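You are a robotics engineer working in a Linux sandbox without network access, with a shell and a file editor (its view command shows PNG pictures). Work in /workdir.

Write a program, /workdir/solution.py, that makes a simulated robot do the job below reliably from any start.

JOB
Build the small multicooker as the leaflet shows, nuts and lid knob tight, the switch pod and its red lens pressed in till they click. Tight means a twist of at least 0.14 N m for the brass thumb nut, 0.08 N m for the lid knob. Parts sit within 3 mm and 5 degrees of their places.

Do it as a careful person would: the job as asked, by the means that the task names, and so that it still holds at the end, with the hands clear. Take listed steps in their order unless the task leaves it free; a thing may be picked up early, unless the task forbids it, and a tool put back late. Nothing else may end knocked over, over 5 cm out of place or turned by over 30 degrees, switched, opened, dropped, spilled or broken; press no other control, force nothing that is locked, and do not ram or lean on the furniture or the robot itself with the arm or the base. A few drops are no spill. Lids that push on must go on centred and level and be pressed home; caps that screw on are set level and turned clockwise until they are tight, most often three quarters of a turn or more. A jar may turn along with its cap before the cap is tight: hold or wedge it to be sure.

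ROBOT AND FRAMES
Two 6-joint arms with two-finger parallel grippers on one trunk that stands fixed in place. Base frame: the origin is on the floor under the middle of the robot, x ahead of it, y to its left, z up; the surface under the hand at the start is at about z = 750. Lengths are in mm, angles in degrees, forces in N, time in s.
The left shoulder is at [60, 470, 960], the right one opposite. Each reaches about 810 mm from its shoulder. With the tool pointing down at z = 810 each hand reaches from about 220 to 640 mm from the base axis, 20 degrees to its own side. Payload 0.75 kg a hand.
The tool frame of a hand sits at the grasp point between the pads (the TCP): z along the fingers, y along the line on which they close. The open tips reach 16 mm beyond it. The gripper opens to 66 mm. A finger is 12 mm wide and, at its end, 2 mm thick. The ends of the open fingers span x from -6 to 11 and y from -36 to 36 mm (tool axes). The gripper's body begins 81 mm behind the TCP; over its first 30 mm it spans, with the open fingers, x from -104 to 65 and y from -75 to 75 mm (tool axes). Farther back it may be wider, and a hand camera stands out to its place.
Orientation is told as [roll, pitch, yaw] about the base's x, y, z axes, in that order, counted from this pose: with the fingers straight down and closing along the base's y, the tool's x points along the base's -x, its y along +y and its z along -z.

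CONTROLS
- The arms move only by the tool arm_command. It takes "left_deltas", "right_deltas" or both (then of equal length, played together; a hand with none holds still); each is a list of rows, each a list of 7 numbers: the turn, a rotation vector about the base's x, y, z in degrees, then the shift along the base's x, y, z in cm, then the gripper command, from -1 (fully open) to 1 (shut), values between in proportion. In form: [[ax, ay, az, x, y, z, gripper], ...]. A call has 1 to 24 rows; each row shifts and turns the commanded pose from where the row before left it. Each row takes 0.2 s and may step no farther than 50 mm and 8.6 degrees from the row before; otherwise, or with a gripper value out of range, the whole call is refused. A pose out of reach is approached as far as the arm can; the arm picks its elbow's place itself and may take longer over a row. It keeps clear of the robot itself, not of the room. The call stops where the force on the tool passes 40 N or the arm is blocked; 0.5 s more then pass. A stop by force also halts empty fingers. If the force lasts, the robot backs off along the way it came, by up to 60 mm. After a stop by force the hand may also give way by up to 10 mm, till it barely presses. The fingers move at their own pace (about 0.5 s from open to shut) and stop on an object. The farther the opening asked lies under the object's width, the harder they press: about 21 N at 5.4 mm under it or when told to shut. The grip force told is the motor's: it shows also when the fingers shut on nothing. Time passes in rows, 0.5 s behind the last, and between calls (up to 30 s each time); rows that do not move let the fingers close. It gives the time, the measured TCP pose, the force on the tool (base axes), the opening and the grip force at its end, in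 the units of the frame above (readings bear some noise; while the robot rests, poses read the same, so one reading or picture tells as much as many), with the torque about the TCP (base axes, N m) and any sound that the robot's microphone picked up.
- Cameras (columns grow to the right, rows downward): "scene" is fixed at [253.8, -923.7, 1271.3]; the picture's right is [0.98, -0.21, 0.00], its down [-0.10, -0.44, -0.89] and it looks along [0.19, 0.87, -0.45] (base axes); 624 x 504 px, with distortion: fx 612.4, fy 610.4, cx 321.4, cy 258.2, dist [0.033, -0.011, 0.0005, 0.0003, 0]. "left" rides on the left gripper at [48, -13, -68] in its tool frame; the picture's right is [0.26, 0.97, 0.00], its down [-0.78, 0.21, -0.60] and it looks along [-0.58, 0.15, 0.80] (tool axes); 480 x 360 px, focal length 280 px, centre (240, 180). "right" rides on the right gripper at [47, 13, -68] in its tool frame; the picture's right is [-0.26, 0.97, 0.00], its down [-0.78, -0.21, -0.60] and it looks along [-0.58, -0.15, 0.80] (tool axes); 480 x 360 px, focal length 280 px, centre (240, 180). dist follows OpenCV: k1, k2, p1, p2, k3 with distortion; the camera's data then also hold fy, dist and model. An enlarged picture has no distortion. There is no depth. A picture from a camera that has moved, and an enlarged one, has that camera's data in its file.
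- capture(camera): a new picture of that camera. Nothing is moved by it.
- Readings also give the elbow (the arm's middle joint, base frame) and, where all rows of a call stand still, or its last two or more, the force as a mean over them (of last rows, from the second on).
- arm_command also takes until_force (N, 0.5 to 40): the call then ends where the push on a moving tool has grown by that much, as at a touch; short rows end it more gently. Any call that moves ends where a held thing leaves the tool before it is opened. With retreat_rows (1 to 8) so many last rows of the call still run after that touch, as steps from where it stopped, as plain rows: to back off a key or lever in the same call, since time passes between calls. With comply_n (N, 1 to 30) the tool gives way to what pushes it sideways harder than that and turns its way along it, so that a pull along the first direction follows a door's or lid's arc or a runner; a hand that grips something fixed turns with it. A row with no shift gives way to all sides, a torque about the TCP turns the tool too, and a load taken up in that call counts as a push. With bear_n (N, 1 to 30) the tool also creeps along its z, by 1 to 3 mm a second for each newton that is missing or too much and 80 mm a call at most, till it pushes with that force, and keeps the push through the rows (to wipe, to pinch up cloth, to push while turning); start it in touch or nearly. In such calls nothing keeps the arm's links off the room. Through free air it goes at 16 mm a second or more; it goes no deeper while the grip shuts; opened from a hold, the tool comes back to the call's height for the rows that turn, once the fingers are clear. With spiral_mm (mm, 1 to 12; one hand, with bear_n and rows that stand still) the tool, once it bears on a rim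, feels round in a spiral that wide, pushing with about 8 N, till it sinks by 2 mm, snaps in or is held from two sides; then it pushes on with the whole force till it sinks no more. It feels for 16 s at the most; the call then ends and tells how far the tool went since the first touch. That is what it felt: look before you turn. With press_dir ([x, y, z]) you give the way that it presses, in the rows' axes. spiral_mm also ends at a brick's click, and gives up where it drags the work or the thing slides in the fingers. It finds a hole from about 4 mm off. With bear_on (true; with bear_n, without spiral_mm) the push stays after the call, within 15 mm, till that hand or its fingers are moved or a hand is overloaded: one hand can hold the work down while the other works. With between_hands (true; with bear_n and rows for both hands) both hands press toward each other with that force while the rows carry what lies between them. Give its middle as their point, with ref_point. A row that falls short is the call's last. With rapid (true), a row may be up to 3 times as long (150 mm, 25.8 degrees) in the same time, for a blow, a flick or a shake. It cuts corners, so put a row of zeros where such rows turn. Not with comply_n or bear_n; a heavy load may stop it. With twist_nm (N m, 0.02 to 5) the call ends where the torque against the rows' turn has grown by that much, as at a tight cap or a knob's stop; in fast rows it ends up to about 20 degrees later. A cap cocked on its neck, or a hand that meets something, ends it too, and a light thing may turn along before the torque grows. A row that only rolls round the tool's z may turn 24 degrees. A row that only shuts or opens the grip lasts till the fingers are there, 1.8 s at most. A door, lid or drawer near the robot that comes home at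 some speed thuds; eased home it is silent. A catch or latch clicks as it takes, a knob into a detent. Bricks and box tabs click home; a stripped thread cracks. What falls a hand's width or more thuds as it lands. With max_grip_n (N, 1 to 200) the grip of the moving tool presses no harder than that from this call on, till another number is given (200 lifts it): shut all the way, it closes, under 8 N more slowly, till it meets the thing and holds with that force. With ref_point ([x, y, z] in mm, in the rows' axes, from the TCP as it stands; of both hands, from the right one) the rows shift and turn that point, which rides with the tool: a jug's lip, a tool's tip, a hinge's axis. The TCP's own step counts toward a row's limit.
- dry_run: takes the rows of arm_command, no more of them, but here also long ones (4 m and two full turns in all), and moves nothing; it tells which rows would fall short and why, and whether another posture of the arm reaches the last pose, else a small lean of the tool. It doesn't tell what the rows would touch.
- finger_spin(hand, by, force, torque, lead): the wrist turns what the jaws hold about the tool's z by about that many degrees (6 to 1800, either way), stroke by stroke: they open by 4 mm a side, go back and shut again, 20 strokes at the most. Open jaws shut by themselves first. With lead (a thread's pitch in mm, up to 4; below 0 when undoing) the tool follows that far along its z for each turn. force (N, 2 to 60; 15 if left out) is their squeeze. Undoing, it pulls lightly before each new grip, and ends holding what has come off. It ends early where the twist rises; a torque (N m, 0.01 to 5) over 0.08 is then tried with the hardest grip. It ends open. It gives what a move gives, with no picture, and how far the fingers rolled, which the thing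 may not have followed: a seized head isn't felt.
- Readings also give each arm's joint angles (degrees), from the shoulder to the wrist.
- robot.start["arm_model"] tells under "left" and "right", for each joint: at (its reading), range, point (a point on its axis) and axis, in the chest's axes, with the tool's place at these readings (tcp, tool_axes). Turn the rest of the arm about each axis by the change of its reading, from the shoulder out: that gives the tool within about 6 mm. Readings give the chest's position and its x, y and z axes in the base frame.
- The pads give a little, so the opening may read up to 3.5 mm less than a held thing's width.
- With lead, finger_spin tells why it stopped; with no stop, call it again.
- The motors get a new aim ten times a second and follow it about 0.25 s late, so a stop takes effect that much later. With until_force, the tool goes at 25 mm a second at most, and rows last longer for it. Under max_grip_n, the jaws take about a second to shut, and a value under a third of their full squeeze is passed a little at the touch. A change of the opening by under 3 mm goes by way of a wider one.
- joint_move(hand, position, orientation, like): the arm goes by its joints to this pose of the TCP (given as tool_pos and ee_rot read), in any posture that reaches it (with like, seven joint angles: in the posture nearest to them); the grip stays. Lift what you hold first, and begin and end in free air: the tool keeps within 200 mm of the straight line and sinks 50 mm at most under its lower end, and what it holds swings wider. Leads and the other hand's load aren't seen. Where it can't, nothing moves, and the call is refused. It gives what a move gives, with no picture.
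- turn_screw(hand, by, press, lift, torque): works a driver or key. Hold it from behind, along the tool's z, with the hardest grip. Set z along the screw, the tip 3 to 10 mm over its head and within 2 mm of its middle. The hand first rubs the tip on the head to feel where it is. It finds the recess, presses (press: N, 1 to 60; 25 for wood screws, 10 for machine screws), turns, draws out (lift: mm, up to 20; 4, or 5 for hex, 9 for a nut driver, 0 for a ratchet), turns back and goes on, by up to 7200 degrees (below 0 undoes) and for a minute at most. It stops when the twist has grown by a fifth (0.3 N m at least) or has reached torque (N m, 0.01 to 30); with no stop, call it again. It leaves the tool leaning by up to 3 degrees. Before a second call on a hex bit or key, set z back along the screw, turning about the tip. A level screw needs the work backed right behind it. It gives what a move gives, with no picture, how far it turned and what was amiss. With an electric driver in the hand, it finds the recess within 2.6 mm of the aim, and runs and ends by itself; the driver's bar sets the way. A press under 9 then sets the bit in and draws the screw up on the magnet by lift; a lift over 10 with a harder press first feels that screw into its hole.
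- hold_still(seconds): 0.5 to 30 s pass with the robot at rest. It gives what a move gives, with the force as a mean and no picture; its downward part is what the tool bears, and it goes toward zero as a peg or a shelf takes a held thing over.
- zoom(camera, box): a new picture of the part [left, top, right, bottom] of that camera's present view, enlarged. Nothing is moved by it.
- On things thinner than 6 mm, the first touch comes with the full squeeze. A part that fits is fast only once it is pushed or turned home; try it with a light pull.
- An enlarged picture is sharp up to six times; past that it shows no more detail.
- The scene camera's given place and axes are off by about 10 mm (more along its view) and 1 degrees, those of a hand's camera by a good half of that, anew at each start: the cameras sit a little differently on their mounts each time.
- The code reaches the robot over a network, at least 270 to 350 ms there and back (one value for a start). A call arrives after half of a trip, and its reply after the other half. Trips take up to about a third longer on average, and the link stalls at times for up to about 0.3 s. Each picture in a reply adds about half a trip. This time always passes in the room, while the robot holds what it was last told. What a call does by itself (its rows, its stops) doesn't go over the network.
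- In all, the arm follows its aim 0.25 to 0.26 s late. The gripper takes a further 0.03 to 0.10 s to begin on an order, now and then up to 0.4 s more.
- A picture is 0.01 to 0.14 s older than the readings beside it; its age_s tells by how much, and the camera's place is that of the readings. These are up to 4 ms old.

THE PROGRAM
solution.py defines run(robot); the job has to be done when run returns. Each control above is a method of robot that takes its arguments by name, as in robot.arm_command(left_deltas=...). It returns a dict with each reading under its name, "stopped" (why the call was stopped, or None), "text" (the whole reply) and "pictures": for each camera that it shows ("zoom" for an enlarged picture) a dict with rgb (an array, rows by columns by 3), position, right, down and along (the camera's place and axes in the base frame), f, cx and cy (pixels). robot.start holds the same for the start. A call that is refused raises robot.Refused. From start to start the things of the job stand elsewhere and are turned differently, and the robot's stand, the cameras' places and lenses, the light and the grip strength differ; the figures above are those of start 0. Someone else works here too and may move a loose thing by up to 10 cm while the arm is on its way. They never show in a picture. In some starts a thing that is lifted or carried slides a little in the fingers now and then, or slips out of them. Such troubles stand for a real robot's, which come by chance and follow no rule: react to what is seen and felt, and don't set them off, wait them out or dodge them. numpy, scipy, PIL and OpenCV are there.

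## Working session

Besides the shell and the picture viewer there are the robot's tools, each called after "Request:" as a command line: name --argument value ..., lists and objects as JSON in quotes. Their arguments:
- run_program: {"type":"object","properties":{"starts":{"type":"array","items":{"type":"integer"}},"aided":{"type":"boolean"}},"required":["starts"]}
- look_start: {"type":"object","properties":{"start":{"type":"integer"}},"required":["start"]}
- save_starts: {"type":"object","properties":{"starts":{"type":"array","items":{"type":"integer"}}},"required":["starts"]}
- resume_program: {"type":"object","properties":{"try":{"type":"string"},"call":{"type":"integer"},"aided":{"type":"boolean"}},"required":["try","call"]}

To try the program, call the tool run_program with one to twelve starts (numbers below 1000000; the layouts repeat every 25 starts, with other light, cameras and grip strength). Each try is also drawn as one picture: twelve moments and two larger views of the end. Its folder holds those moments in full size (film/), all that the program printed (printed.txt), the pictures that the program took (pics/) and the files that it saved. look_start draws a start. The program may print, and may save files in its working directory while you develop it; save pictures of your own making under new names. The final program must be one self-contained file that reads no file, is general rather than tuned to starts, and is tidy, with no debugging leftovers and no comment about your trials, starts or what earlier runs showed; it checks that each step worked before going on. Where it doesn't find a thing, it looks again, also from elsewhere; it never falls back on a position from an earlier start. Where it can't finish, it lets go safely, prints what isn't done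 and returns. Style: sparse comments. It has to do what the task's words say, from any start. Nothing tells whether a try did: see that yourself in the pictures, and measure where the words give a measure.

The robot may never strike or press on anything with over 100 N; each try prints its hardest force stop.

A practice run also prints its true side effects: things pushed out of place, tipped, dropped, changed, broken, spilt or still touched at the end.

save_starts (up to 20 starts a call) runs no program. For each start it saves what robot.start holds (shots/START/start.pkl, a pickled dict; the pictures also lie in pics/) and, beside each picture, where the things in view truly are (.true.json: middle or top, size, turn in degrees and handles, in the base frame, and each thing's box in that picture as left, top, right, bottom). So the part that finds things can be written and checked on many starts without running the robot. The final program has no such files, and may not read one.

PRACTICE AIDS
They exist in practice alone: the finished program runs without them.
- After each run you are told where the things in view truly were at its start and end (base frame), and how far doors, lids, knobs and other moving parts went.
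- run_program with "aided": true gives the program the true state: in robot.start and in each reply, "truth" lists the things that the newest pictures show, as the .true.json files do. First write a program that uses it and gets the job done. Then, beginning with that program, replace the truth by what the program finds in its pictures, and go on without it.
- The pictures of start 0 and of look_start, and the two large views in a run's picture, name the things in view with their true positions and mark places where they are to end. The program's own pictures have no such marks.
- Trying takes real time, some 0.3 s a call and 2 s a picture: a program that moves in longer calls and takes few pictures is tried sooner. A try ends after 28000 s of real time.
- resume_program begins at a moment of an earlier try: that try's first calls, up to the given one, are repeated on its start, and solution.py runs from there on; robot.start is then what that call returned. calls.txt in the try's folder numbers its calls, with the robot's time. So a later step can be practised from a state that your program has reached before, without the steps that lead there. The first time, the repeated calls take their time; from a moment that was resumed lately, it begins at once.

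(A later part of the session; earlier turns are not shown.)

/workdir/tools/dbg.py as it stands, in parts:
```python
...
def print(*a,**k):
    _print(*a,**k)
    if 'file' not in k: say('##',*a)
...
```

View /workdir/tmp/m2.png

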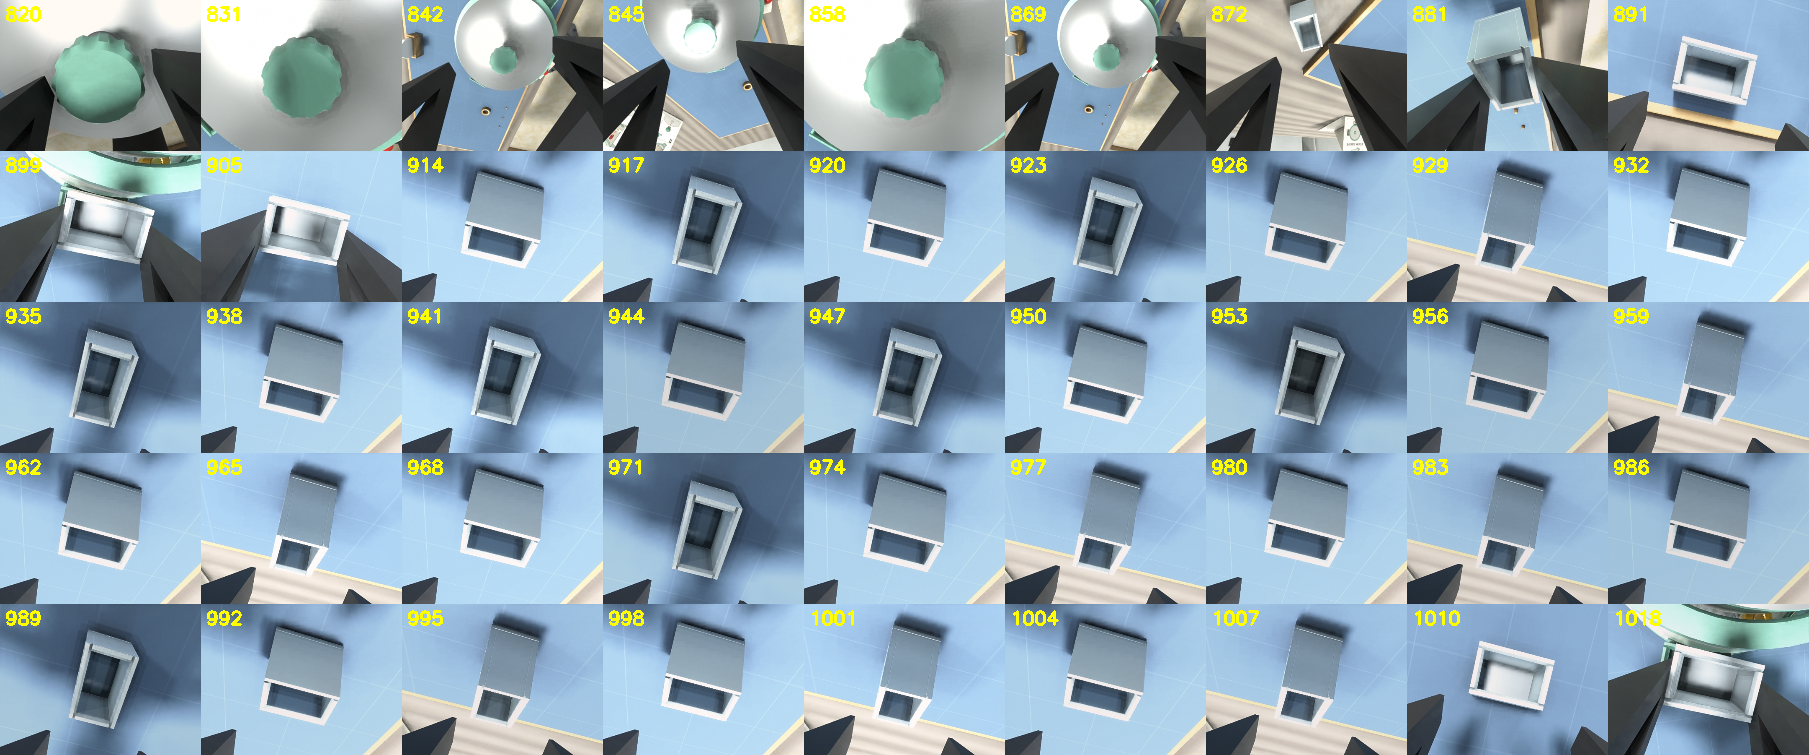

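View /workdir/tmp/m.png

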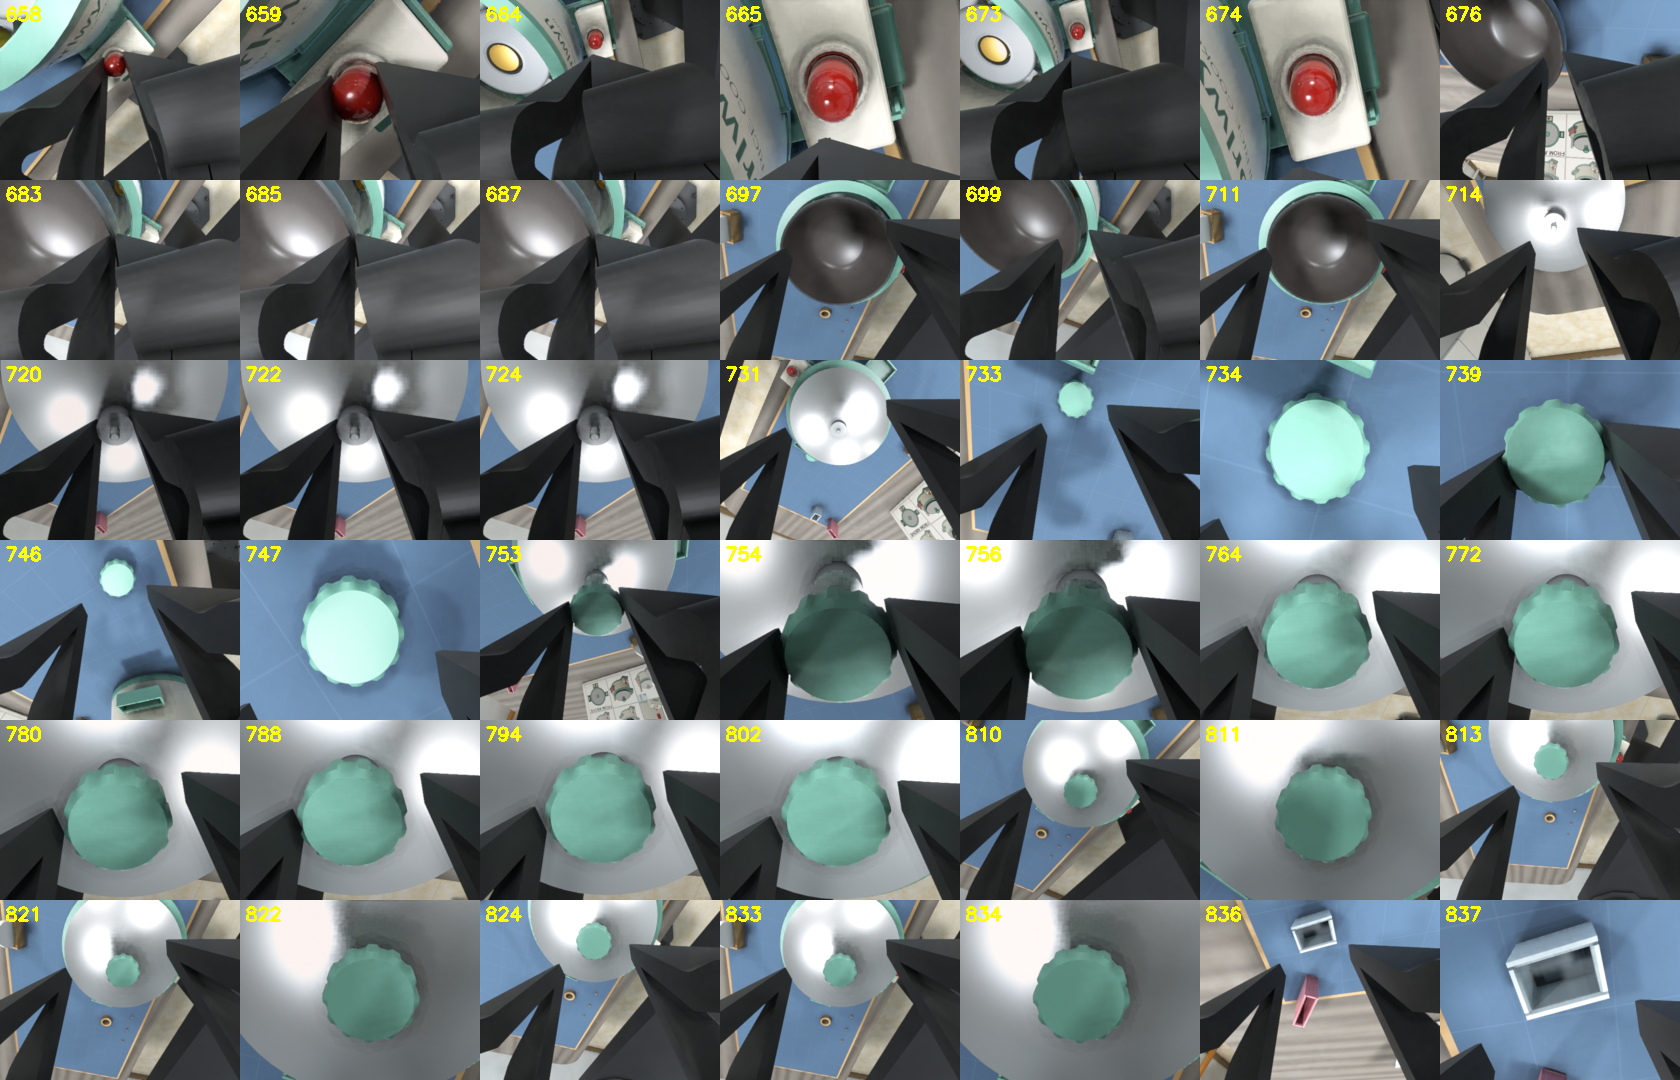

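```bash
cd /workdir; grep -n "def gaping" -A45 src/g_*.py; grep -n "def centre" -A50 src/*.py | head -90
```

```text
282:def gaping(kind, T, views, others):
283-    """1 if close views show a rim all round where the open box at T has its mouth, -1 if they show none, else 0."""
284-    (x, y, z), run = kind.hull.max(0), np.linspace(-0.7, 0.7, 7)
285-    rim, inside = (apply(T, np.array(mirrored([(t * x, y - d, z) for t in run]) + mirrored([(s * (x - d), 2, z) for s in (1, -1)])))
286-                   for d in (1.5, 4.0))
287-    verdict = 0
288-    for view in views:
289-        shown = view.shows(rim, others) & view.shows(inside, others)
290-        if shown.sum() > 11 and view.scale(rim[0]) > 2.6 and unit(view.camera[:3, 3] - rim.mean(0)) @ T[:3, 2] > 0.3:
291-            steps = np.log(np.divide(*(sample(view.rgb, view.project(points[shown])) + 4.0 for points in (rim, inside))))
292-            verdict += np.sign(np.percentile(np.abs(steps).mean(1), 30) - 0.08) * view.scale(rim[0])
293-    return np.sign(verdict)
294-
295-
296-def mouth_checked(kind, T, views, others):
297-    """The pose T itself or, for an open box, one of the same outline that has the mouth where it shows."""
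298-    if kind.name not in ("cup", "holder"):
299-        return T
300-    turns = rot(1, [180, 90, 270] if kind.name == "cup" else [180])
301-    return max([T, *(T @ pose(kind.middle - turns @ kind.middle, turns))],
302-               key=lambda U: gaping(kind, U, views, others) + 0.4 * (U is T) + 0.1 * U[2, 2])
303-
304-
305-def merit_of(shape, fit, views, others, wary):
306-    """How surely the fit is the part; if `wary`, much of the part has to be in sight."""
307-    least = 2.5 * shape.radius * views[0].scale(fit.T[:3, 3])
308-    shown = max(view.shows(apply(fit.T, shape.points[::9]), others).mean() for view in views) if wary else 1
309-    return fit.share * colour_share(shape, fit.T, views, others) ** 0.4 * fit.length / np.hypot(fit.length, least) * min(1, 0.3 + 1.4 * shown)
310-
311-
312-def search(world, kind, views, spot, others, before=None, relief=None):
313-    """The merit and the best fit of this kind of part about the spot: as `before`, on the table or on the relief."""
314-    shape = kind.shape
315-    others = [(s, T) for s, T in others if norm(apply(T, s.centre) - spot) < s.radius + shape.radius + 120]
316-    views = best_views(views, spot + kind.middle / 2 if before is None else apply(before, kind.middle), shape.radius, others)
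317-    if not views:
318-        return 0.0, None
319-    pitch = np.clip(shape.radius / 8, 2, 4.5)
320-    offsets = np.array(list(itertools.product(*[np.arange(-4, 5) * pitch] * 2, [0])))
321-
322-    def settled(T, likely, sway):
323-        spread = about(spread_of([sway, sway, 8], [5, 5, 0.5 + 0.4 * sway]), T, apply(T, shape.centre))
324-        fit = refine(shape, views, T, T, spread, others, 1.6 * pitch)
325-        if fit.share > 0.25:
326-            fit = refine(shape, views, fit.T, T, spread, others, 0.7 * pitch)
327-        return (fit.share - 0.3) * fit.length * likely, fit, likely, sway
src/j_job.py:514:    def centre(self, step, thing):
src/j_job.py-515-        """Brings a loose part onto the cooker's axis: the fingers close about that place, but short of a grip.
src/j_job.py-516-
src/j_job.py-517-        The pot lags behind its lid by their play, so the lid is taken beyond the axis by half of that.
src/j_job.py-518-        """
src/j_job.py-519-        lag, before = np.zeros(3), self.off_axis(thing)
src/j_job.py-520-        for _ in range(7 if step.thread else 5):
src/j_job.py-521-            lag, before = lag + before - self.off_axis(thing), self.off_axis(thing)
src/j_job.py-522-            lag *= 1.5 / max(norm(lag), 1.5) * (step.name != "pot")
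src/j_job.py-523-            off = before + lag / 2
src/j_job.py-524-            if norm(off) < (1.0 if step.thread else 1.6):
src/j_job.py-525-                return
src/j_job.py-526-            planner = Planner(self.world, self.hands, thing, self.kept, self.world.things)
src/j_job.py-527-            hand, grip = planner.cheapest(*(a[0] for a in planner.options(shifted(thing.T, off), push=unit(off))))
src/j_job.py-528-            goal = shifted(thing.T, off) @ grip.T
src/j_job.py-529-            self.travel(hand, hover(goal), min(grip.opening + 2 * norm(off), FULL_OPEN))
src/j_job.py-530-            self.look(hand)
src/j_job.py-531-            self.settle(hand, hover(goal, 0.3), 20.0, 2.5)
src/j_job.py-532-            self.settle(hand, goal, 8.0, 0.6)
src/j_job.py-533-            for width in (grip.width + 1.5, grip.opening):
src/j_job.py-534-                self.rig.set_fingers(hand, width)
src/j_job.py-535-            self.back_off(hand)
src/j_job.py-536-            self.inspect(step, thing, hand)
src/j_job.py-537-
src/j_job.py-538-    def mount(self, step):
src/j_job.py-539-        """Fetches a part for the step and sets it on its seat; returns the part and the hand that still holds it."""
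src/j_job.py-540-        loose = [thing for thing in self.world.all(step.name) if not thing.built]
src/j_job.py-541-        held = [hand.held for hand in self.hands if hand.held in loose]
src/j_job.py-542-        thing = (held or sorted(loose, key=lambda t: norm(t.middle - self.seat(step)[:3, 3])))[0]
src/j_job.py-543-        try:
src/j_job.py-544-            move = self.fetch(thing, step=step)
src/j_job.py-545-        except Impasse:
src/j_job.py-546-            self.doubt(thing.middle)
src/j_job.py-547-            raise
src/j_job.py-548-        self.travel(move.hand, shifted(move.goal, (step.entry - step.free + 12) * EZ) @ inv(move.hand.hold))
src/j_job.py-549-        self.insert(step, move.hand)
src/j_job.py-550-        return thing, move.hand
src/j_job.py-551-
src/j_job.py-552-    def prepare(self, step):
src/j_job.py-553-        """Slides the cooker back if it has crept out of reach, and clears the room about it before the shell goes on."""
src/j_job.py-554-        self.fixed = []
src/j_job.py-555-        needed = {"nut": (*step.seat[:2, 3], NUT_TURNING), "shell": (0, 0, KNOB_TURNING), "knob": (0, 0, KNOB_TURNING)}.get(step.name)
src/j_job.py-556-        if needed and bend_at(self.screwers, self.base.T, [needed]) < (32 if step.name == "knob" else 40):
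src/j_job.py-557-            with self.as_a_whole():
src/j_job.py-558-                self.place_base()
src/j_job.py-559-        if step.name == "shell":
src/j_job.py-560-            self.make_way()
src/j_job.py-561-
src/j_job.py-562-    def build(self, step):
src/j_job.py-563-        self.find_again()
src/j_job.py-564-        for hand in self.hands:
```

```bash
cd /workdir; diff -r tmp/src_l src | head -120; grep -n "def confirm" -A40 src/*.py; grep -n "def fetch" -A60 src/*.py
```

```text
diff -r tmp/src_l/j_job.py src/j_job.py
42a43,45
> # The outlines, on the base's floor, of the shell's two sockets.
> EAVES = [np.array([(x, y, 0.0) for x in (-half, half) for y in ys]) for half, ys in ((22, (83, 118)), (32, (-114, -83)))]
> 
202c205
<         """Sets aside those parts that the finished cooker would shut in."""
---
>         """Sets aside those parts that the finished cooker would shut in or overhang."""
209,210c212,214
<             if later > now + (25 if thing.shape.radius > 45 else 8):
<                 self.clear([thing], [], base)
---
>             overhung = any(lies_under(thing, apply(base.T, eaves), 7) for eaves in EAVES)
>             if overhung or later > now + (25 if thing.shape.radius > 45 else 8):
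>                 self.clear([thing], [apply(base.T, ring_points(125, 0, 24))], base)
511,514c515,524
<         """Brings a loose part onto the cooker's axis: the fingers close about that place, but short of a grip."""
<         for _ in range(5):
<             off = self.off_axis(thing)
<             if norm(off) < (1.1 if step.thread else 1.6):
---
>         """Brings a loose part onto the cooker's axis: the fingers close about that place, but short of a grip.
> 
>         The pot lags behind its lid by their play, so the lid is taken beyond the axis by half of that.
>         """
>         lag, before = np.zeros(3), self.off_axis(thing)
>         for _ in range(7 if step.thread else 5):
>             lag, before = lag + before - self.off_axis(thing), self.off_axis(thing)
>             lag *= 1.5 / max(norm(lag), 1.5) * (step.name != "pot")
>             off = before + lag / 2
>             if norm(off) < (1.0 if step.thread else 1.6):
src/i_skills.py:206:    def confirm(self, thing, hand):
src/i_skills.py-207-        """Measures the part under the hand anew; tells whether it still is where it was thought to be."""
src/i_skills.py-208-        before, shape, others = thing.T, thing.shape, self.world.solids([thing])
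src/i_skills.py-209-        views = [self.look(hand)]
src/i_skills.py-210-        if shape.radius > 60:
src/i_skills.py-211-            spread = about(spread_of([0.6, 0.6, 1.5], [2.5, 2.5, 1]), before, apply(hand.tool, TIP))
src/i_skills.py-212-            fit = snap(shape, views, before, spread, others, 4.0)
src/i_skills.py-213-            found = fit.share > 0.42
src/i_skills.py-214-        else:
src/i_skills.py-215-            views.append(self.look_closely(hand, thing.middle, shape.radius + 12))
src/i_skills.py-216-            merit, fit = search(self.world, thing.kind, views, np.r_[thing.middle[:2], self.world.floor(thing.middle)], others, before)
src/i_skills.py-217-            found = merit > 0.33
src/i_skills.py-218-        if not found:
src/i_skills.py-219-            thing.lose(thing.middle)
src/i_skills.py-220-            self.find([thing], views[:1], thing.last)
src/i_skills.py-221-            return False
src/i_skills.py-222-        thing.T = thing.kind.matched(fit.T, before)
src/i_skills.py-223-        return norm(gap(before, thing.T) / [8, 8, 8, 8, 8, 4]) < 1
src/i_skills.py-224-
src/i_skills.py-225-    def size_up(self, hand, views, others):
src/i_skills.py-226-        """Measures how the part sits in the hand."""
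src/i_skills.py-227-        kind, shape, tool, pivot = hand.held.kind, hand.held.shape, hand.tool, apply(hand.tool, TIP - 3 * EZ)
src/i_skills.py-228-        before = tool @ hand.taken
src/i_skills.py-229-
src/i_skills.py-230-        def fitted(T, loose):
src/i_skills.py-231-            spread = about(spread_of(np.array([1.2, 1.7, 1.2]) * loose, np.array([1.0, 0.4, 1.0]) * loose, tool[:3, :3]), T, pivot)
src/i_skills.py-232-            twist = np.r_[T[:3, 2], 0, 0, 0] * {"paddle": 4.0, "plate": 3.0}.get(kind.name, 0.0)
src/i_skills.py-233-            return snap(shape, views, T, spread + np.outer(twist, twist), others, 1.5 + shape.radius / 30)
src/i_skills.py-234-
src/i_skills.py-235-        fit = fitted(before, 1)
src/i_skills.py-236-        if kind.name == "pot":
src/i_skills.py-237-            # Too little of its rim shows to tell a slide.
src/i_skills.py-238-            hand.hold = inv(tool) @ (fit.T if fit.share > 0.45 else before)
src/i_skills.py-239-            return fit
src/i_skills.py-240-        if fit.share < (0.5 if shape.radius > 60 else 0.6):
src/i_skills.py-241-            offsets = np.array(list(itertools.product(np.arange(-9, 10, 1.5), [0], np.arange(-4.5, 13, 1.5)))) @ tool[:3, :3].T
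src/i_skills.py-242-            Ts = [nudged(before, np.r_[tool[:3, :3] @ [a, b, 0], 0, 0, 0], pivot)
src/i_skills.py-243-                  for a in ((-6, -3, 0, 3, 6) if shape.radius > 60 else (0,)) for b in range(-50, 51, 5) if abs(b) < 31 or kind.name == "paddle"]
src/i_skills.py-244-            if kind.name == "paddle":
src/i_skills.py-245-                Ts += list(before @ pose((0, 0, 0), rot(2, np.arange(-35, 36, 10.0))))
src/i_skills.py-246-            scores = np.array([evidence(shape, views, T, offsets, 1.0) for T in Ts])
src/j_job.py:171:    def fetch(self, thing, aside=False, step=None):
src/j_job.py-172-        """Takes the part in the grip that gets it to the step's seat; with `aside`, only sets it down out of the way."""
src/j_job.py-173-        step = step or step_of(thing.kind.name)
src/j_job.py-174-        for _ in range(16):
src/j_job.py-175-            planner = self.planner(thing)
src/j_job.py-176-            seat = self.site @ seat_in_base(step.name) if aside else self.seat(step)
src/j_job.py-177-            try:
src/j_job.py-178-                move = planner.plan(shifted(seat, step.free * EZ), step.entry - step.free + 12, step.thread is not None, aside)
src/j_job.py-179-            except Impasse:
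src/j_job.py-180-                if planner.holder:
src/j_job.py-181-                    planner.holder.hold, planner.holder.mishaps = inv(planner.holder.grip.T), 3
src/j_job.py-182-                raise
src/j_job.py-183-            if not self.clear(*planner.blockers(move), thing) and (planner.holder or self.pick(thing, move)):
src/j_job.py-184-                self.attempt = move.hand, move.goal @ move.grip.T
src/j_job.py-185-                if move.final:
src/j_job.py-186-                    return move
src/j_job.py-187-                if self.lay(thing, move) and aside:
src/j_job.py-188-                    return None
src/j_job.py-189-        raise Setback("the %s does not get nearer to its place" % thing.kind.name)
src/j_job.py-190-
src/j_job.py-191-    def clear(self, things, outlines, waiting):
src/j_job.py-192-        """Sets the smallest of these things down outside the outlines, or else notes it as fixed; tells whether there was any."""
src/j_job.py-193-        kept, fixed = self.kept, self.fixed
src/j_job.py-194-        for thing in sorted(things, key=lambda t: t.shape.radius)[:1]:
src/j_job.py-195-            self.kept, self.fixed = kept + outlines, fixed + [waiting]
src/j_job.py-196-            try:
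src/j_job.py-197-                self.fetch(thing, True)
src/j_job.py-198-            except Impasse:
src/j_job.py-199-                fixed = fixed + [thing]
src/j_job.py-200-            finally:
src/j_job.py-201-                self.kept, self.fixed = kept, fixed
src/j_job.py-202-        return bool(things)
src/j_job.py-203-
src/j_job.py-204-    def make_way(self):
src/j_job.py-205-        """Sets aside those parts that the finished cooker would shut in or overhang."""
src/j_job.py-206-        world, base = self.world, self.base
src/j_job.py-207-        whole = union(tuple((KINDS[name].shape, tuple(seat_in_base(name)[:3, 3])) for name in ("shell", "pod", "lid", "knob", "cup", "holder")))
src/j_job.py-208-        for thing in [t for t in world.things if not t.built and t.kind.name != "shell"]:
src/j_job.py-209-            now = self.planner(thing).first[0].min()
src/j_job.py-210-            with world.barring(whole, base.T):
src/j_job.py-211-                later = self.planner(thing).first[0].min()
src/j_job.py-212-            overhung = any(lies_under(thing, apply(base.T, eaves), 7) for eaves in EAVES)
src/j_job.py-213-            if overhung or later > now + (25 if thing.shape.radius > 45 else 8):
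src/j_job.py-214-                self.clear([thing], [apply(base.T, ring_points(125, 0, 24))], base)
src/j_job.py-215-
src/j_job.py-216-    def place_base(self):
src/j_job.py-217-        """Slides the base to where one arm can work all round it."""
src/j_job.py-218-        world, base, crowd = self.world, self.base, None
src/j_job.py-219-        for _ in range(20):
src/j_job.py-220-            if crowd is None or any(t in self.fixed for t in crowd):
src/j_job.py-221-                self.site = choose_site(world, self.screwers, self.fixed)
src/j_job.py-222-                self.kept = [apply(self.site, np.r_[ring_points(125, 0, 24), BASE.points[::20]])]
src/j_job.py-223-            if norm(gap(base.T, self.site)) < 8:
src/j_job.py-224-                base.T = upright(base.T, MAT_Z)
src/j_job.py-225-                self.site, base.built = base.T, True
src/j_job.py-226-                return
src/j_job.py-227-            way = np.vstack([apply(T, BASE.points[::20]) for T in (base.T, self.site)])
src/j_job.py-228-            crowd = [t for t in world.things if t.kind.name not in ("base", "paddle") and in_the_way(t, base.T, self.site[None])[0]]
src/j_job.py-229-            if not self.clear(crowd, [way], base):
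src/j_job.py-230-                self.slide(base, way)
src/j_job.py-231-        raise Setback("the base does not get to its place")
```

```bash
cd /workdir; grep -n "def off_axis" -A6 src/j_job.py; grep -n "def lies_under" -A8 src/*.py; python tools/build.py; python -c "import solution; print('ok', solution.run)"; python -m pyflakes solution.py 2>/dev/null | head; diff tmp/solution_052.py solution.py | wc -l; cp solution.py tmp/solution_053.py; cp -r src tmp/src_m
```

```text
482:    def off_axis(self, thing):
483-        """The shift that brings the part onto the cooker's axis."""
484-        return (self.world.all("shell")[0].T - thing.T)[:3, 3] * [1, 1, 0]
485-
486-    def inspect(self, step, thing, hand, least=0.35):
487-        """Tells whether the part lies on its seat, with a look from elsewhere in case of doubt."""
488-        shape, views, sights = thing.shape, [], []
src/h_plan.py:136:def lies_under(thing, points, margin):
src/h_plan.py-137-    """Whether the thing is in the way of what has these points, as that comes down from above."""
src/h_plan.py-138-    own, sides = apply(thing.T, thing.shape.points), ConvexHull(points[:, :2]).equations
src/h_plan.py-139-    return np.any((own[:, 2] > points[:, 2].min() - 1) & ((own[:, :2] @ sides[:, :2].T + sides[:, 2]).max(1) < margin))
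src/h_plan.py-140-
src/h_plan.py-141-
src/h_plan.py-142-class Planner:
src/h_plan.py-143-    """Finds how to get a part to a pose, setting it down on the way where the grip or the hand has to change.
src/h_plan.py-144-
2890 lines
ok <function run at 0x7f6caf0a9620>
31
```

Request:
run_program --starts '[194,190,191,176,183,189,195,199,180,182]'

```text
start 194: the program ran to its end; ended at 2115 s after 1220 calls; force stops 1, the hardest at 40 N; side effects: none; picture: runs/053_start194/film.png
truly, at the start (base frame, mm): ceramic spacer middle [521.0, 184.0, 769.0], turned 96.0 degrees; ceramic spacer middle [377.0, 150.0, 769.0], turned -164.0 degrees; ceramic spacer middle [348.0, -33.0, 757.0], turned -36.0 degrees; coil spring middle [662.0, 101.0, 770.0], turned 95.0 degrees; heating plate middle [411.0, 357.0, 769.0], turned -161.0 degrees; round thermostat middle [648.0, 156.0, 774.0], turned 145.0 degrees; cooker shell middle [625.0, 371.0, 806.0], turned 96.0 degrees; small black pot middle [687.0, -193.0, 800.0], turned 1.0 degrees; steel lid middle [450.0, -363.0, 782.0], turned 33.0 degrees; drip cup middle [520.0, -126.0, 780.0], turned -167.0 degrees; paddle holder middle [708.0, -392.0, 785.0], turned 135.0 degrees; rice paddle middle [693.0, 29.0, 829.0], turned -90.0 degrees; brass thumb nut middle [342.0, -96.0, 759.0], turned -173.0 degrees; brass thumb nut middle [610.0, -341.0, 771.0], turned -137.0 degrees; brass thumb nut middle [593.0, -385.0, 771.0], turned 73.0 degrees; switch pod middle [641.0, -444.0, 773.0], turned -97.0 degrees
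truly, at the end (base frame, mm): cooker shell middle [459.0, -204.0, 826.0], turned -111.0 degrees; small black pot middle [459.0, -206.0, 848.0], turned 48.0 degrees; steel lid middle [458.0, -206.0, 900.0], turned -35.0 degrees; drip cup middle [496.0, -110.0, 832.0], turned -111.0 degrees; paddle holder middle [422.0, -302.0, 837.0], turned -111.0 degrees; rice paddle middle [423.0, -300.0, 885.0], turned 158.0 degrees; switch pod middle [353.0, -167.0, 797.0], turned -111.0 degrees; pilot lens middle [356.0, -168.0, 825.0], turned 179.0 degrees; lid knob middle [458.0, -206.0, 925.0], turned -75.0 degrees; cooker base middle [438.0, -199.0, 785.0], turned -111.0 degrees
Setback: the base does not get to its place
Setback: stopped in row 8 (right hand): the force on the tool passed its limit at 40 N (the readings are from after the stop); the commanded pose is now the measured one
Setback: the fingers do not get round the thermostat
Setback: the fingers missed the paddle
The multicooker is built.

start 190: the program ran to its end; ended at 1899 s after 1019 calls; force stops 0; side effects: none; picture: runs/053_start190/film.png
truly, at the start (base frame, mm): ceramic spacer middle [513.0, 102.0, 769.0], turned -54.0 degrees; ceramic spacer middle [626.0, 85.0, 769.0], turned 119.0 degrees; ceramic spacer middle [283.0, -238.0, 769.0], turned 100.0 degrees; coil spring middle [251.0, 87.0, 758.0], turned -170.0 degrees; heating plate middle [316.0, 336.0, 769.0], turned -102.0 degrees; round thermostat middle [250.0, 1.0, 766.0], turned -88.0 degrees; cooker shell middle [583.0, 317.0, 805.0], turned -41.0 degrees; small black pot middle [554.0, -284.0, 800.0], turned 101.0 degrees; steel lid middle [347.0, -522.0, 781.0], turned -128.0 degrees; drip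 cup middle [521.0, -436.0, 780.0], turned 6.0 degrees; paddle holder middle [607.0, -465.0, 785.0], turned -120.0 degrees; rice paddle middle [593.0, -71.0, 829.0], turned -90.0 degrees; brass thumb nut middle [417.0, -296.0, 771.0], turned -153.0 degrees; brass thumb nut middle [344.0, -328.0, 771.0], turned 25.0 degrees; brass thumb nut middle [251.0, -329.0, 760.0], turned -95.0 degrees; switch pod middle [584.0, -536.0, 779.0], turned 60.0 degrees
truly, at the end (base frame, mm): cooker shell middle [384.0, -90.0, 826.0], turned -92.0 degrees; small black pot middle [386.0, -91.0, 848.0], turned 121.0 degrees; steel lid middle [385.0, -92.0, 900.0], turned -70.0 degrees; drip cup middle [388.0, 10.0, 832.0], turned 88.0 degrees; paddle holder middle [380.0, -195.0, 837.0], turned -92.0 degrees; rice paddle middle [379.0, -194.0, 885.0], turned 177.0 degrees; switch pod middle [272.0, -90.0, 797.0], turned -92.0 degrees; pilot lens middle [275.0, -90.0, 825.0], turned 96.0 degrees; lid knob middle [385.0, -92.0, 925.0], turned -56.0 degrees
Setback: the paddle is not on its seat
The multicooker is built.

start 191: the program ran to its end; ended at 1806 s after 1088 calls; force stops 0; side effects: none; picture: runs/053_start191/film.png
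truly, at the start (base frame, mm): ceramic spacer middle [307.0, 153.0, 757.0], turned 88.0 degrees; ceramic spacer middle [468.0, -129.0, 769.0], turned -148.0 degrees; ceramic spacer middle [484.0, 104.0, 769.0], turned -45.0 degrees; coil spring middle [463.0, 231.0, 770.0], turned -31.0 degrees; heating plate middle [372.0, 370.0, 769.0], turned -127.0 degrees; round thermostat middle [576.0, 111.0, 774.0], turned 169.0 degrees; cooker shell middle [585.0, 282.0, 806.0], turned -90.0 degrees; small black pot middle [642.0, -206.0, 800.0], turned -10.0 degrees; steel lid middle [371.0, -471.0, 779.0], turned 5.0 degrees; drip cup middle [601.0, -506.0, 768.0], turned -41.0 degrees; paddle holder middle [414.0, -233.0, 785.0], turned 171.0 degrees; rice paddle middle [643.0, -21.0, 829.0], turned -90.0 degrees; brass thumb nut middle [302.0, -132.0, 759.0], turned 139.0 degrees; brass thumb nut middle [352.0, -151.0, 771.0], turned 127.0 degrees; brass thumb nut middle [448.0, -356.0, 771.0], turned 80.0 degrees; switch pod middle [546.0, -436.0, 785.0], turned 79.0 degrees
truly, at the end (base frame, mm): cooker shell middle [438.0, -200.0, 826.0], turned -93.0 degrees; small black pot middle [437.0, -200.0, 848.0], turned -19.0 degrees; steel lid middle [437.0, -200.0, 900.0], turned 120.0 degrees; paddle holder middle [432.0, -305.0, 837.0], turned -93.0 degrees; rice paddle middle [432.0, -307.0, 885.0], turned -4.0 degrees; switch pod middle [327.0, -195.0, 797.0], turned -92.0 degrees; pilot lens middle [331.0, -195.0, 825.0], turned 74.0 degrees; lid knob middle [437.0, -200.0, 925.0], turned 141.0 degrees; cooker base middle [417.0, -200.0, 785.0], turned -93.0 degrees
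Setback: the paddle is not on its seat
The multicooker is built.

start 176: the program ran to its end; ended at 1848 s after 1002 calls; force stops 0; side effects: none; picture: runs/053_start176/film.png
truly, at the start (base frame, mm): ceramic spacer middle [293.0, -115.0, 757.0], turned 77.0 degrees; ceramic spacer middle [298.0, 87.0, 757.0], turned -76.0 degrees; ceramic spacer middle [418.0, 103.0, 769.0], turned -144.0 degrees; coil spring middle [299.0, 162.0, 761.0], turned 85.0 degrees; heating plate middle [457.0, 385.0, 769.0], turned -115.0 degrees; round thermostat middle [496.0, 135.0, 774.0], turned 164.0 degrees; cooker shell middle [649.0, 217.0, 806.0], turned 94.0 degrees; small black pot middle [590.0, -225.0, 800.0], turned -90.0 degrees; steel lid middle [410.0, -397.0, 782.0], turned 14.0 degrees; drip cup middle [719.0, -365.0, 768.0], turned -57.0 degrees; paddle holder middle [652.0, -449.0, 785.0], turned -15.0 degrees; rice paddle middle [643.0, -21.0, 829.0], turned -90.0 degrees; brass thumb nut middle [344.0, 104.0, 771.0], turned -52.0 degrees; brass thumb nut middle [327.0, 18.0, 771.0], turned 28.0 degrees; brass thumb nut middle [545.0, -403.0, 771.0], turned -168.0 degrees; switch pod middle [698.0, -121.0, 773.0], turned 89.0 degrees
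truly, at the end (base frame, mm): heating plate middle [397.0, -123.0, 803.0], turned 123.0 degrees; cooker shell middle [410.0, -115.0, 826.0], turned -117.0 degrees; small black pot middle [410.0, -117.0, 848.0], turned -110.0 degrees; steel lid middle [410.0, -117.0, 900.0], turned -63.0 degrees; paddle holder middle [364.0, -208.0, 837.0], turned 63.0 degrees; rice paddle middle [366.0, -209.0, 885.0], turned -26.0 degrees; brass thumb nut middle [405.0, -50.0, 810.0], turned 2.0 degrees; switch pod middle [309.0, -66.0, 797.0], turned -118.0 degrees; pilot lens middle [312.0, -68.0, 825.0], turned -152.0 degrees; lid knob middle [410.0, -117.0, 925.0], turned -144.0 degrees
The multicooker is built.

start 183: the program ran to its end; ended at 1762 s after 999 calls; force stops 1, the hardest at 44 N; side effects: none; picture: runs/053_start183/film.png
truly, at the start (base frame, mm): ceramic spacer middle [307.0, -158.0, 757.0], turned -90.0 degrees; ceramic spacer middle [303.0, 39.0, 757.0], turned 28.0 degrees; ceramic spacer middle [307.0, -10.0, 757.0], turned 115.0 degrees; coil spring middle [653.0, -49.0, 770.0], turned -1.0 degrees; heating plate middle [361.0, 320.0, 769.0], turned 72.0 degrees; round thermostat middle [545.0, 99.0, 774.0], turned -27.0 degrees; cooker shell middle [621.0, 246.0, 806.0], turned -180.0 degrees; small black pot middle [644.0, -320.0, 800.0], turned -5.0 degrees; steel lid middle [375.0, -517.0, 782.0], turned 20.0 degrees; drip cup middle [518.0, -549.0, 780.0], turned -101.0 degrees; paddle holder middle [703.0, -480.0, 779.0], turned 114.0 degrees; rice paddle middle [643.0, -121.0, 829.0], turned -90.0 degrees; brass thumb nut middle [341.0, -93.0, 771.0], turned -17.0 degrees; brass thumb nut middle [573.0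, -450.0, 771.0], turned 36.0 degrees; brass thumb nut middle [455.0, -377.0, 771.0], turned 47.0 degrees; switch pod middle [724.0, -196.0, 773.0], turned 24.0 degrees
truly, at the end (base frame, mm): ceramic spacer middle [367.0, -191.0, 789.0], turned 64.0 degrees; heating plate middle [430.0, -156.0, 803.0], turned -10.0 degrees; cooker shell middle [431.0, -168.0, 826.0], turned -130.0 degrees; small black pot middle [428.0, -169.0, 848.0], turned -134.0 degrees; steel lid middle [429.0, -170.0, 900.0], turned 167.0 degrees; paddle holder middle [363.0, -247.0, 837.0], turned -130.0 degrees; rice paddle middle [361.0, -248.0, 885.0], turned -41.0 degrees; brass thumb nut middle [367.0, -192.0, 810.0], turned -5.0 degrees; switch pod middle [343.0, -98.0, 797.0], turned -130.0 degrees; pilot lens middle [345.0, -100.0, 825.0], turned -27.0 degrees
Setback: no hand can take the spring to its place
Setback: the spring has slid in the fingers
Setback: stopped in row 4 (right hand): the force on the tool passed its limit at 44 N (the readings are from after the stop); the commanded pose is now the measured one
Setback: the paddle is not on its seat
The multicooker is built.

start 189: the program ran to its end; ended at 1537 s after 913 calls; force stops 0; side effects: none; picture: runs/053_start189/film.png
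truly, at the start (base frame, mm): ceramic spacer middle [232.0, 42.0, 769.0], turned -160.0 degrees; ceramic spacer middle [305.0, 158.0, 769.0], turned -4.0 degrees; ceramic spacer middle [453.0, -11.0, 769.0], turned 101.0 degrees; coil spring middle [488.0, 30.0, 770.0], turned -29.0 degrees; heating plate middle [274.0, 261.0, 769.0], turned 94.0 degrees; round thermostat middle [232.0, -116.0, 774.0], turned 95.0 degrees; cooker shell middle [519.0, 209.0, 806.0], turned 58.0 degrees; small black pot middle [536.0, -318.0, 800.0], turned 10.0 degrees; steel lid middle [296.0, -527.0, 782.0], turned 106.0 degrees; drip cup middle [365.0, -340.0, 780.0], turned 115.0 degrees; paddle holder middle [419.0, -525.0, 785.0], turned -1.0 degrees; rice paddle middle [543.0, -121.0, 829.0], turned -90.0 degrees; brass thumb nut middle [318.0, -275.0, 771.0], turned -48.0 degrees; brass thumb nut middle [462.0, -517.0, 771.0], turned 78.0 degrees; brass thumb nut middle [478.0, -456.0, 771.0], turned 178.0 degrees; switch pod middle [599.0, -582.0, 773.0], turned 50.0 degrees
truly, at the end (base frame, mm): cooker shell middle [395.0, -126.0, 826.0], turned -82.0 degrees; small black pot middle [395.0, -128.0, 848.0], turned 23.0 degrees; steel lid middle [395.0, -128.0, 900.0], turned 133.0 degrees; paddle holder middle [410.0, -229.0, 837.0], turned 98.0 degrees; rice paddle middle [410.0, -227.0, 885.0], turned -173.0 degrees; switch pod middle [284.0, -143.0, 797.0], turned -82.0 degrees; pilot lens middle [288.0, -143.0, 825.0], turned -80.0 degrees; lid knob middle [395.0, -128.0, 925.0], turned 80.0 degrees
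Setback: the pod has slid in the fingers
The multicooker is built.

start 195: the program ran to its end; ended at 1649 s after 936 calls; force stops 2, the hardest at 49 N; side effects: none; picture: runs/053_start195/film.png
truly, at the start (base frame, mm): ceramic spacer middle [278.0, 127.0, 769.0], turned 120.0 degrees; ceramic spacer middle [417.0, 18.0, 769.0], turned 76.0 degrees; ceramic spacer middle [272.0, -264.0, 769.0], turned 131.0 degrees; coil spring middle [542.0, 28.0, 770.0], turned -60.0 degrees; heating plate middle [335.0, 281.0, 769.0], turned -97.0 degrees; round thermostat middle [442.0, 74.0, 774.0], turned -12.0 degrees; cooker shell middle [551.0, 271.0, 806.0], turned 63.0 degrees; small black pot middle [540.0, -325.0, 800.0], turned -90.0 degrees; steel lid middle [355.0, -475.0, 782.0], turned -90.0 degrees; drip cup middle [655.0, -296.0, 768.0], turned 61.0 degrees; paddle holder middle [674.0, -526.0, 758.0], turned -16.0 degrees; rice paddle middle [593.0, -121.0, 829.0], turned -90.0 degrees; brass thumb nut middle [554.0, -55.0, 771.0], turned -179.0 degrees; brass thumb nut middle [485.0, -454.0, 771.0], turned 147.0 degrees; brass thumb nut middle [405.0, -375.0, 771.0], turned -85.0 degrees; switch pod middle [614.0, -589.0, 773.0], turned 86.0 degrees
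truly, at the end (base frame, mm): heating plate middle [378.0, -154.0, 803.0], turned 145.0 degrees; round thermostat middle [386.0, -143.0, 798.0], turned -16.0 degrees; cooker shell middle [387.0, -140.0, 826.0], turned -96.0 degrees; small black pot middle [386.0, -142.0, 848.0], turned -154.0 degrees; steel lid middle [386.0, -142.0, 900.0], turned -89.0 degrees; paddle holder middle [376.0, -244.0, 837.0], turned 84.0 degrees; rice paddle middle [376.0, -246.0, 885.0], turned -7.0 degrees; brass thumb nut middle [358.0, -82.0, 810.0], turned -125.0 degrees; switch pod middle [275.0, -132.0, 797.0], turned -96.0 degrees; pilot lens middle [278.0, -132.0, 825.0], turned 41.0 degrees; lid knob middle [386.0, -142.0, 925.0], turned -178.0 degrees
Setback: the spacer has slid in the fingers
Setback: something is in the way of the right hand
Setback: stopped in row 3 (right hand): the force on the tool passed its limit at 49 N (the readings are from after the stop); the commanded pose is now the measured one
Setback: stopped in row 3 (right hand): the force on the tool passed its limit at 47 N (the readings are from after the stop); the commanded pose is now the measured one
Setback: stopped in row 9 (right hand): the held thing left the tool; the commanded pose is now the measured one
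The multicooker is built.

start 199: the program ran to its end; ended at 1717 s after 954 calls; force stops 0; side effects: none; picture: runs/053_start199/film.png
truly, at the start (base frame, mm): ceramic spacer middle [259.0, 69.0, 757.0], turned -149.0 degrees; ceramic spacer middle [287.0, 32.0, 769.0], turned -22.0 degrees; ceramic spacer middle [242.0, 15.0, 757.0], turned 18.0 degrees; coil spring middle [253.0, -54.0, 758.0], turned -62.0 degrees; heating plate middle [326.0, 318.0, 769.0], turned -6.0 degrees; round thermostat middle [249.0, 204.0, 761.0], turned -80.0 degrees; cooker shell middle [548.0, 198.0, 806.0], turned 119.0 degrees; small black pot middle [540.0, -275.0, 800.0], turned -90.0 degrees; steel lid middle [313.0, -416.0, 782.0], turned 91.0 degrees; drip cup middle [659.0, -267.0, 768.0], turned -151.0 degrees; paddle holder middle [626.0, -387.0, 785.0], turned -52.0 degrees; rice paddle middle [593.0, -71.0, 829.0], turned -90.0 degrees; brass thumb nut middle [376.0, -212.0, 771.0], turned -66.0 degrees; brass thumb nut middle [494.0, -404.0, 771.0], turned 150.0 degrees; brass thumb nut middle [475.0, -458.0, 771.0], turned -155.0 degrees; switch pod middle [696.0, -368.0, 773.0], turned 132.0 degrees
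truly, at the end (base frame, mm): cooker shell middle [395.0, -116.0, 826.0], turned -97.0 degrees; small black pot middle [396.0, -116.0, 848.0], turned -88.0 degrees; steel lid middle [395.0, -116.0, 900.0], turned -123.0 degrees; drip cup middle [407.0, -16.0, 832.0], turned -97.0 degrees; paddle holder middle [383.0, -219.0, 837.0], turned 83.0 degrees; rice paddle middle [384.0, -217.0, 885.0], turned 173.0 degrees; switch pod middle [283.0, -104.0, 797.0], turned -97.0 degrees; pilot lens middle [287.0, -105.0, 825.0], turned -87.0 degrees; lid knob middle [395.0, -116.0, 925.0], turned -131.0 degrees
Setback: the spring has slid in the fingers
Setback: the fingers do not get round the pod
Setback: the fingers do not get round the paddle
The multicooker is built.

start 180: the program ran to its end; ended at 2460 s after 1290 calls; force stops 0; side effects: none; picture: runs/053_start180/film.png
truly, at the start (base frame, mm): ceramic spacer middle [434.0, 323.0, 769.0], turned 23.0 degrees; ceramic spacer middle [331.0, 131.0, 769.0], turned -147.0 degrees; ceramic spacer middle [578.0, 194.0, 769.0], turned 45.0 degrees; coil spring middle [503.0, 206.0, 770.0], turned -47.0 degrees; heating plate middle [398.0, 430.0, 769.0], turned -90.0 degrees; round thermostat middle [697.0, 198.0, 762.0], turned 122.0 degrees; cooker shell middle [637.0, 359.0, 806.0], turned 83.0 degrees; small black pot middle [590.0, -125.0, 800.0], turned -90.0 degrees; steel lid middle [408.0, -372.0, 781.0], turned 95.0 degrees; drip cup middle [711.0, -344.0, 768.0], turned 8.0 degrees; paddle holder middle [408.0, -207.0, 785.0], turned 67.0 degrees; rice paddle middle [643.0, 79.0, 829.0], turned -90.0 degrees; brass thumb nut middle [294.0, -97.0, 759.0], turned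 126.0 degrees; brass thumb nut middle [482.0, -171.0, 771.0], turned 47.0 degrees; brass thumb nut middle [540.0, -247.0, 771.0], turned -16.0 degrees; switch pod middle [617.0, -410.0, 773.0], turned -141.0 degrees
truly, at the end (base frame, mm): cooker shell middle [441.0, 117.0, 828.0], turned -85.0 degrees; small black pot middle [440.0, 115.0, 848.0], turned 17.0 degrees; steel lid middle [440.0, 115.0, 900.0], turned -142.0 degrees; drip cup middle [433.0, 216.0, 840.0], turned 95.0 degrees; paddle holder middle [451.0, 11.0, 833.0], turned 95.0 degrees; rice paddle middle [453.0, 6.0, 881.0], turned 5.0 degrees; switch pod middle [329.0, 108.0, 797.0], turned -83.0 degrees; pilot lens middle [332.0, 108.0, 825.0], turned -10.0 degrees; lid knob middle [440.0, 115.0, 925.0], turned -48.0 degrees
Setback: the pod does not go in
Setback: the paddle is not on its seat
Setback: no hand can take the paddle to its place
Setback: the paddle is not on its seat
Setback: the paddle is not on its seat
The multicooker is built.

start 182: the program ran to its end; ended at 1945 s after 1057 calls; force stops 0; side effects: none; picture: runs/053_start182/film.png
truly, at the start (base frame, mm): ceramic spacer middle [250.0, 291.0, 757.0], turned -32.0 degrees; ceramic spacer middle [614.0, 57.0, 769.0], turned 59.0 degrees; ceramic spacer middle [651.0, 37.0, 757.0], turned -139.0 degrees; coil spring middle [626.0, -58.0, 770.0], turned -92.0 degrees; heating plate middle [370.0, 265.0, 769.0], turned 140.0 degrees; round thermostat middle [387.0, 64.0, 774.0], turned 83.0 degrees; cooker shell middle [587.0, 226.0, 806.0], turned 97.0 degrees; small black pot middle [551.0, -259.0, 800.0], turned 87.0 degrees; steel lid middle [375.0, -523.0, 781.0], turned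 137.0 degrees; drip cup middle [637.0, -533.0, 768.0], turned -177.0 degrees; paddle holder middle [524.0, -400.0, 785.0], turned -32.0 degrees; rice paddle middle [593.0, -71.0, 829.0], turned -90.0 degrees; brass thumb nut middle [446.0, -281.0, 771.0], turned -99.0 degrees; brass thumb nut middle [653.0, -316.0, 759.0], turned -94.0 degrees; brass thumb nut middle [250.0, -244.0, 760.0], turned -88.0 degrees; switch pod middle [615.0, -415.0, 785.0], turned -77.0 degrees
truly, at the end (base frame, mm): cooker shell middle [392.0, -106.0, 826.0], turned -94.0 degrees; small black pot middle [393.0, -107.0, 848.0], turned 115.0 degrees; steel lid middle [392.0, -108.0, 900.0], turned -165.0 degrees; drip cup middle [400.0, -7.0, 832.0], turned -94.0 degrees; paddle holder middle [386.0, -211.0, 837.0], turned 86.0 degrees; rice paddle middle [387.0, -211.0, 885.0], turned -3.0 degrees; switch pod middle [281.0, -101.0, 797.0], turned -95.0 degrees; pilot lens middle [284.0, -101.0, 825.0], turned -177.0 degrees; lid knob middle [392.0, -108.0, 925.0], turned 114.0 degrees
Setback: no hand can take the spring to its place
Setback: no hand can take the spring to its place
Setback: the fingers missed the nut
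Setback: the cup has slid in the fingers
The multicooker is built.
```

```bash
cd /workdir; cmp solution.py tmp/solution_053.py && echo same; python - <<'E'
from PIL import Image
import glob
ims=[]
for s in (194,190,191,176,183,189,195,199,180,182):
    f=sorted(glob.glob(f'runs/053_start{s}/film/*'))
    print(s,len(f),f[-3:])
E
grep -n "open(\|pickle\|truth\|\.save(" solution.py | head
```

```text
same
194 12 ['runs/053_start194/film/09_1375s.png', 'runs/053_start194/film/10_1787s.png', 'runs/053_start194/film/11_2115s.png']
190 12 ['runs/053_start190/film/09_1274s.png', 'runs/053_start190/film/10_1572s.png', 'runs/053_start190/film/11_1899s.png']
191 12 ['runs/053_start191/film/09_1222s.png', 'runs/053_start191/film/10_1507s.png', 'runs/053_start191/film/11_1806s.png']
176 12 ['runs/053_start176/film/09_1293s.png', 'runs/053_start176/film/10_1515s.png', 'runs/053_start176/film/11_1848s.png']
183 12 ['runs/053_start183/film/09_1231s.png', 'runs/053_start183/film/10_1437s.png', 'runs/053_start183/film/11_1762s.png']
189 12 ['runs/053_start189/film/09_1072s.png', 'runs/053_start189/film/10_1253s.png', 'runs/053_start189/film/11_1537s.png']
195 12 ['runs/053_start195/film/09_1160s.png', 'runs/053_start195/film/10_1357s.png', 'runs/053_start195/film/11_1649s.png']
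199 12 ['runs/053_start199/film/09_1191s.png', 'runs/053_start199/film/10_1398s.png', 'runs/053_start199/film/11_1717s.png']
180 12 ['runs/053_start180/film/09_1692s.png', 'runs/053_start180/film/10_2086s.png', 'runs/053_start180/film/11_2460s.png']
182 12 ['runs/053_start182/film/09_1338s.png', 'runs/053_start182/film/10_1655s.png', 'runs/053_start182/film/11_1945s.png']
```

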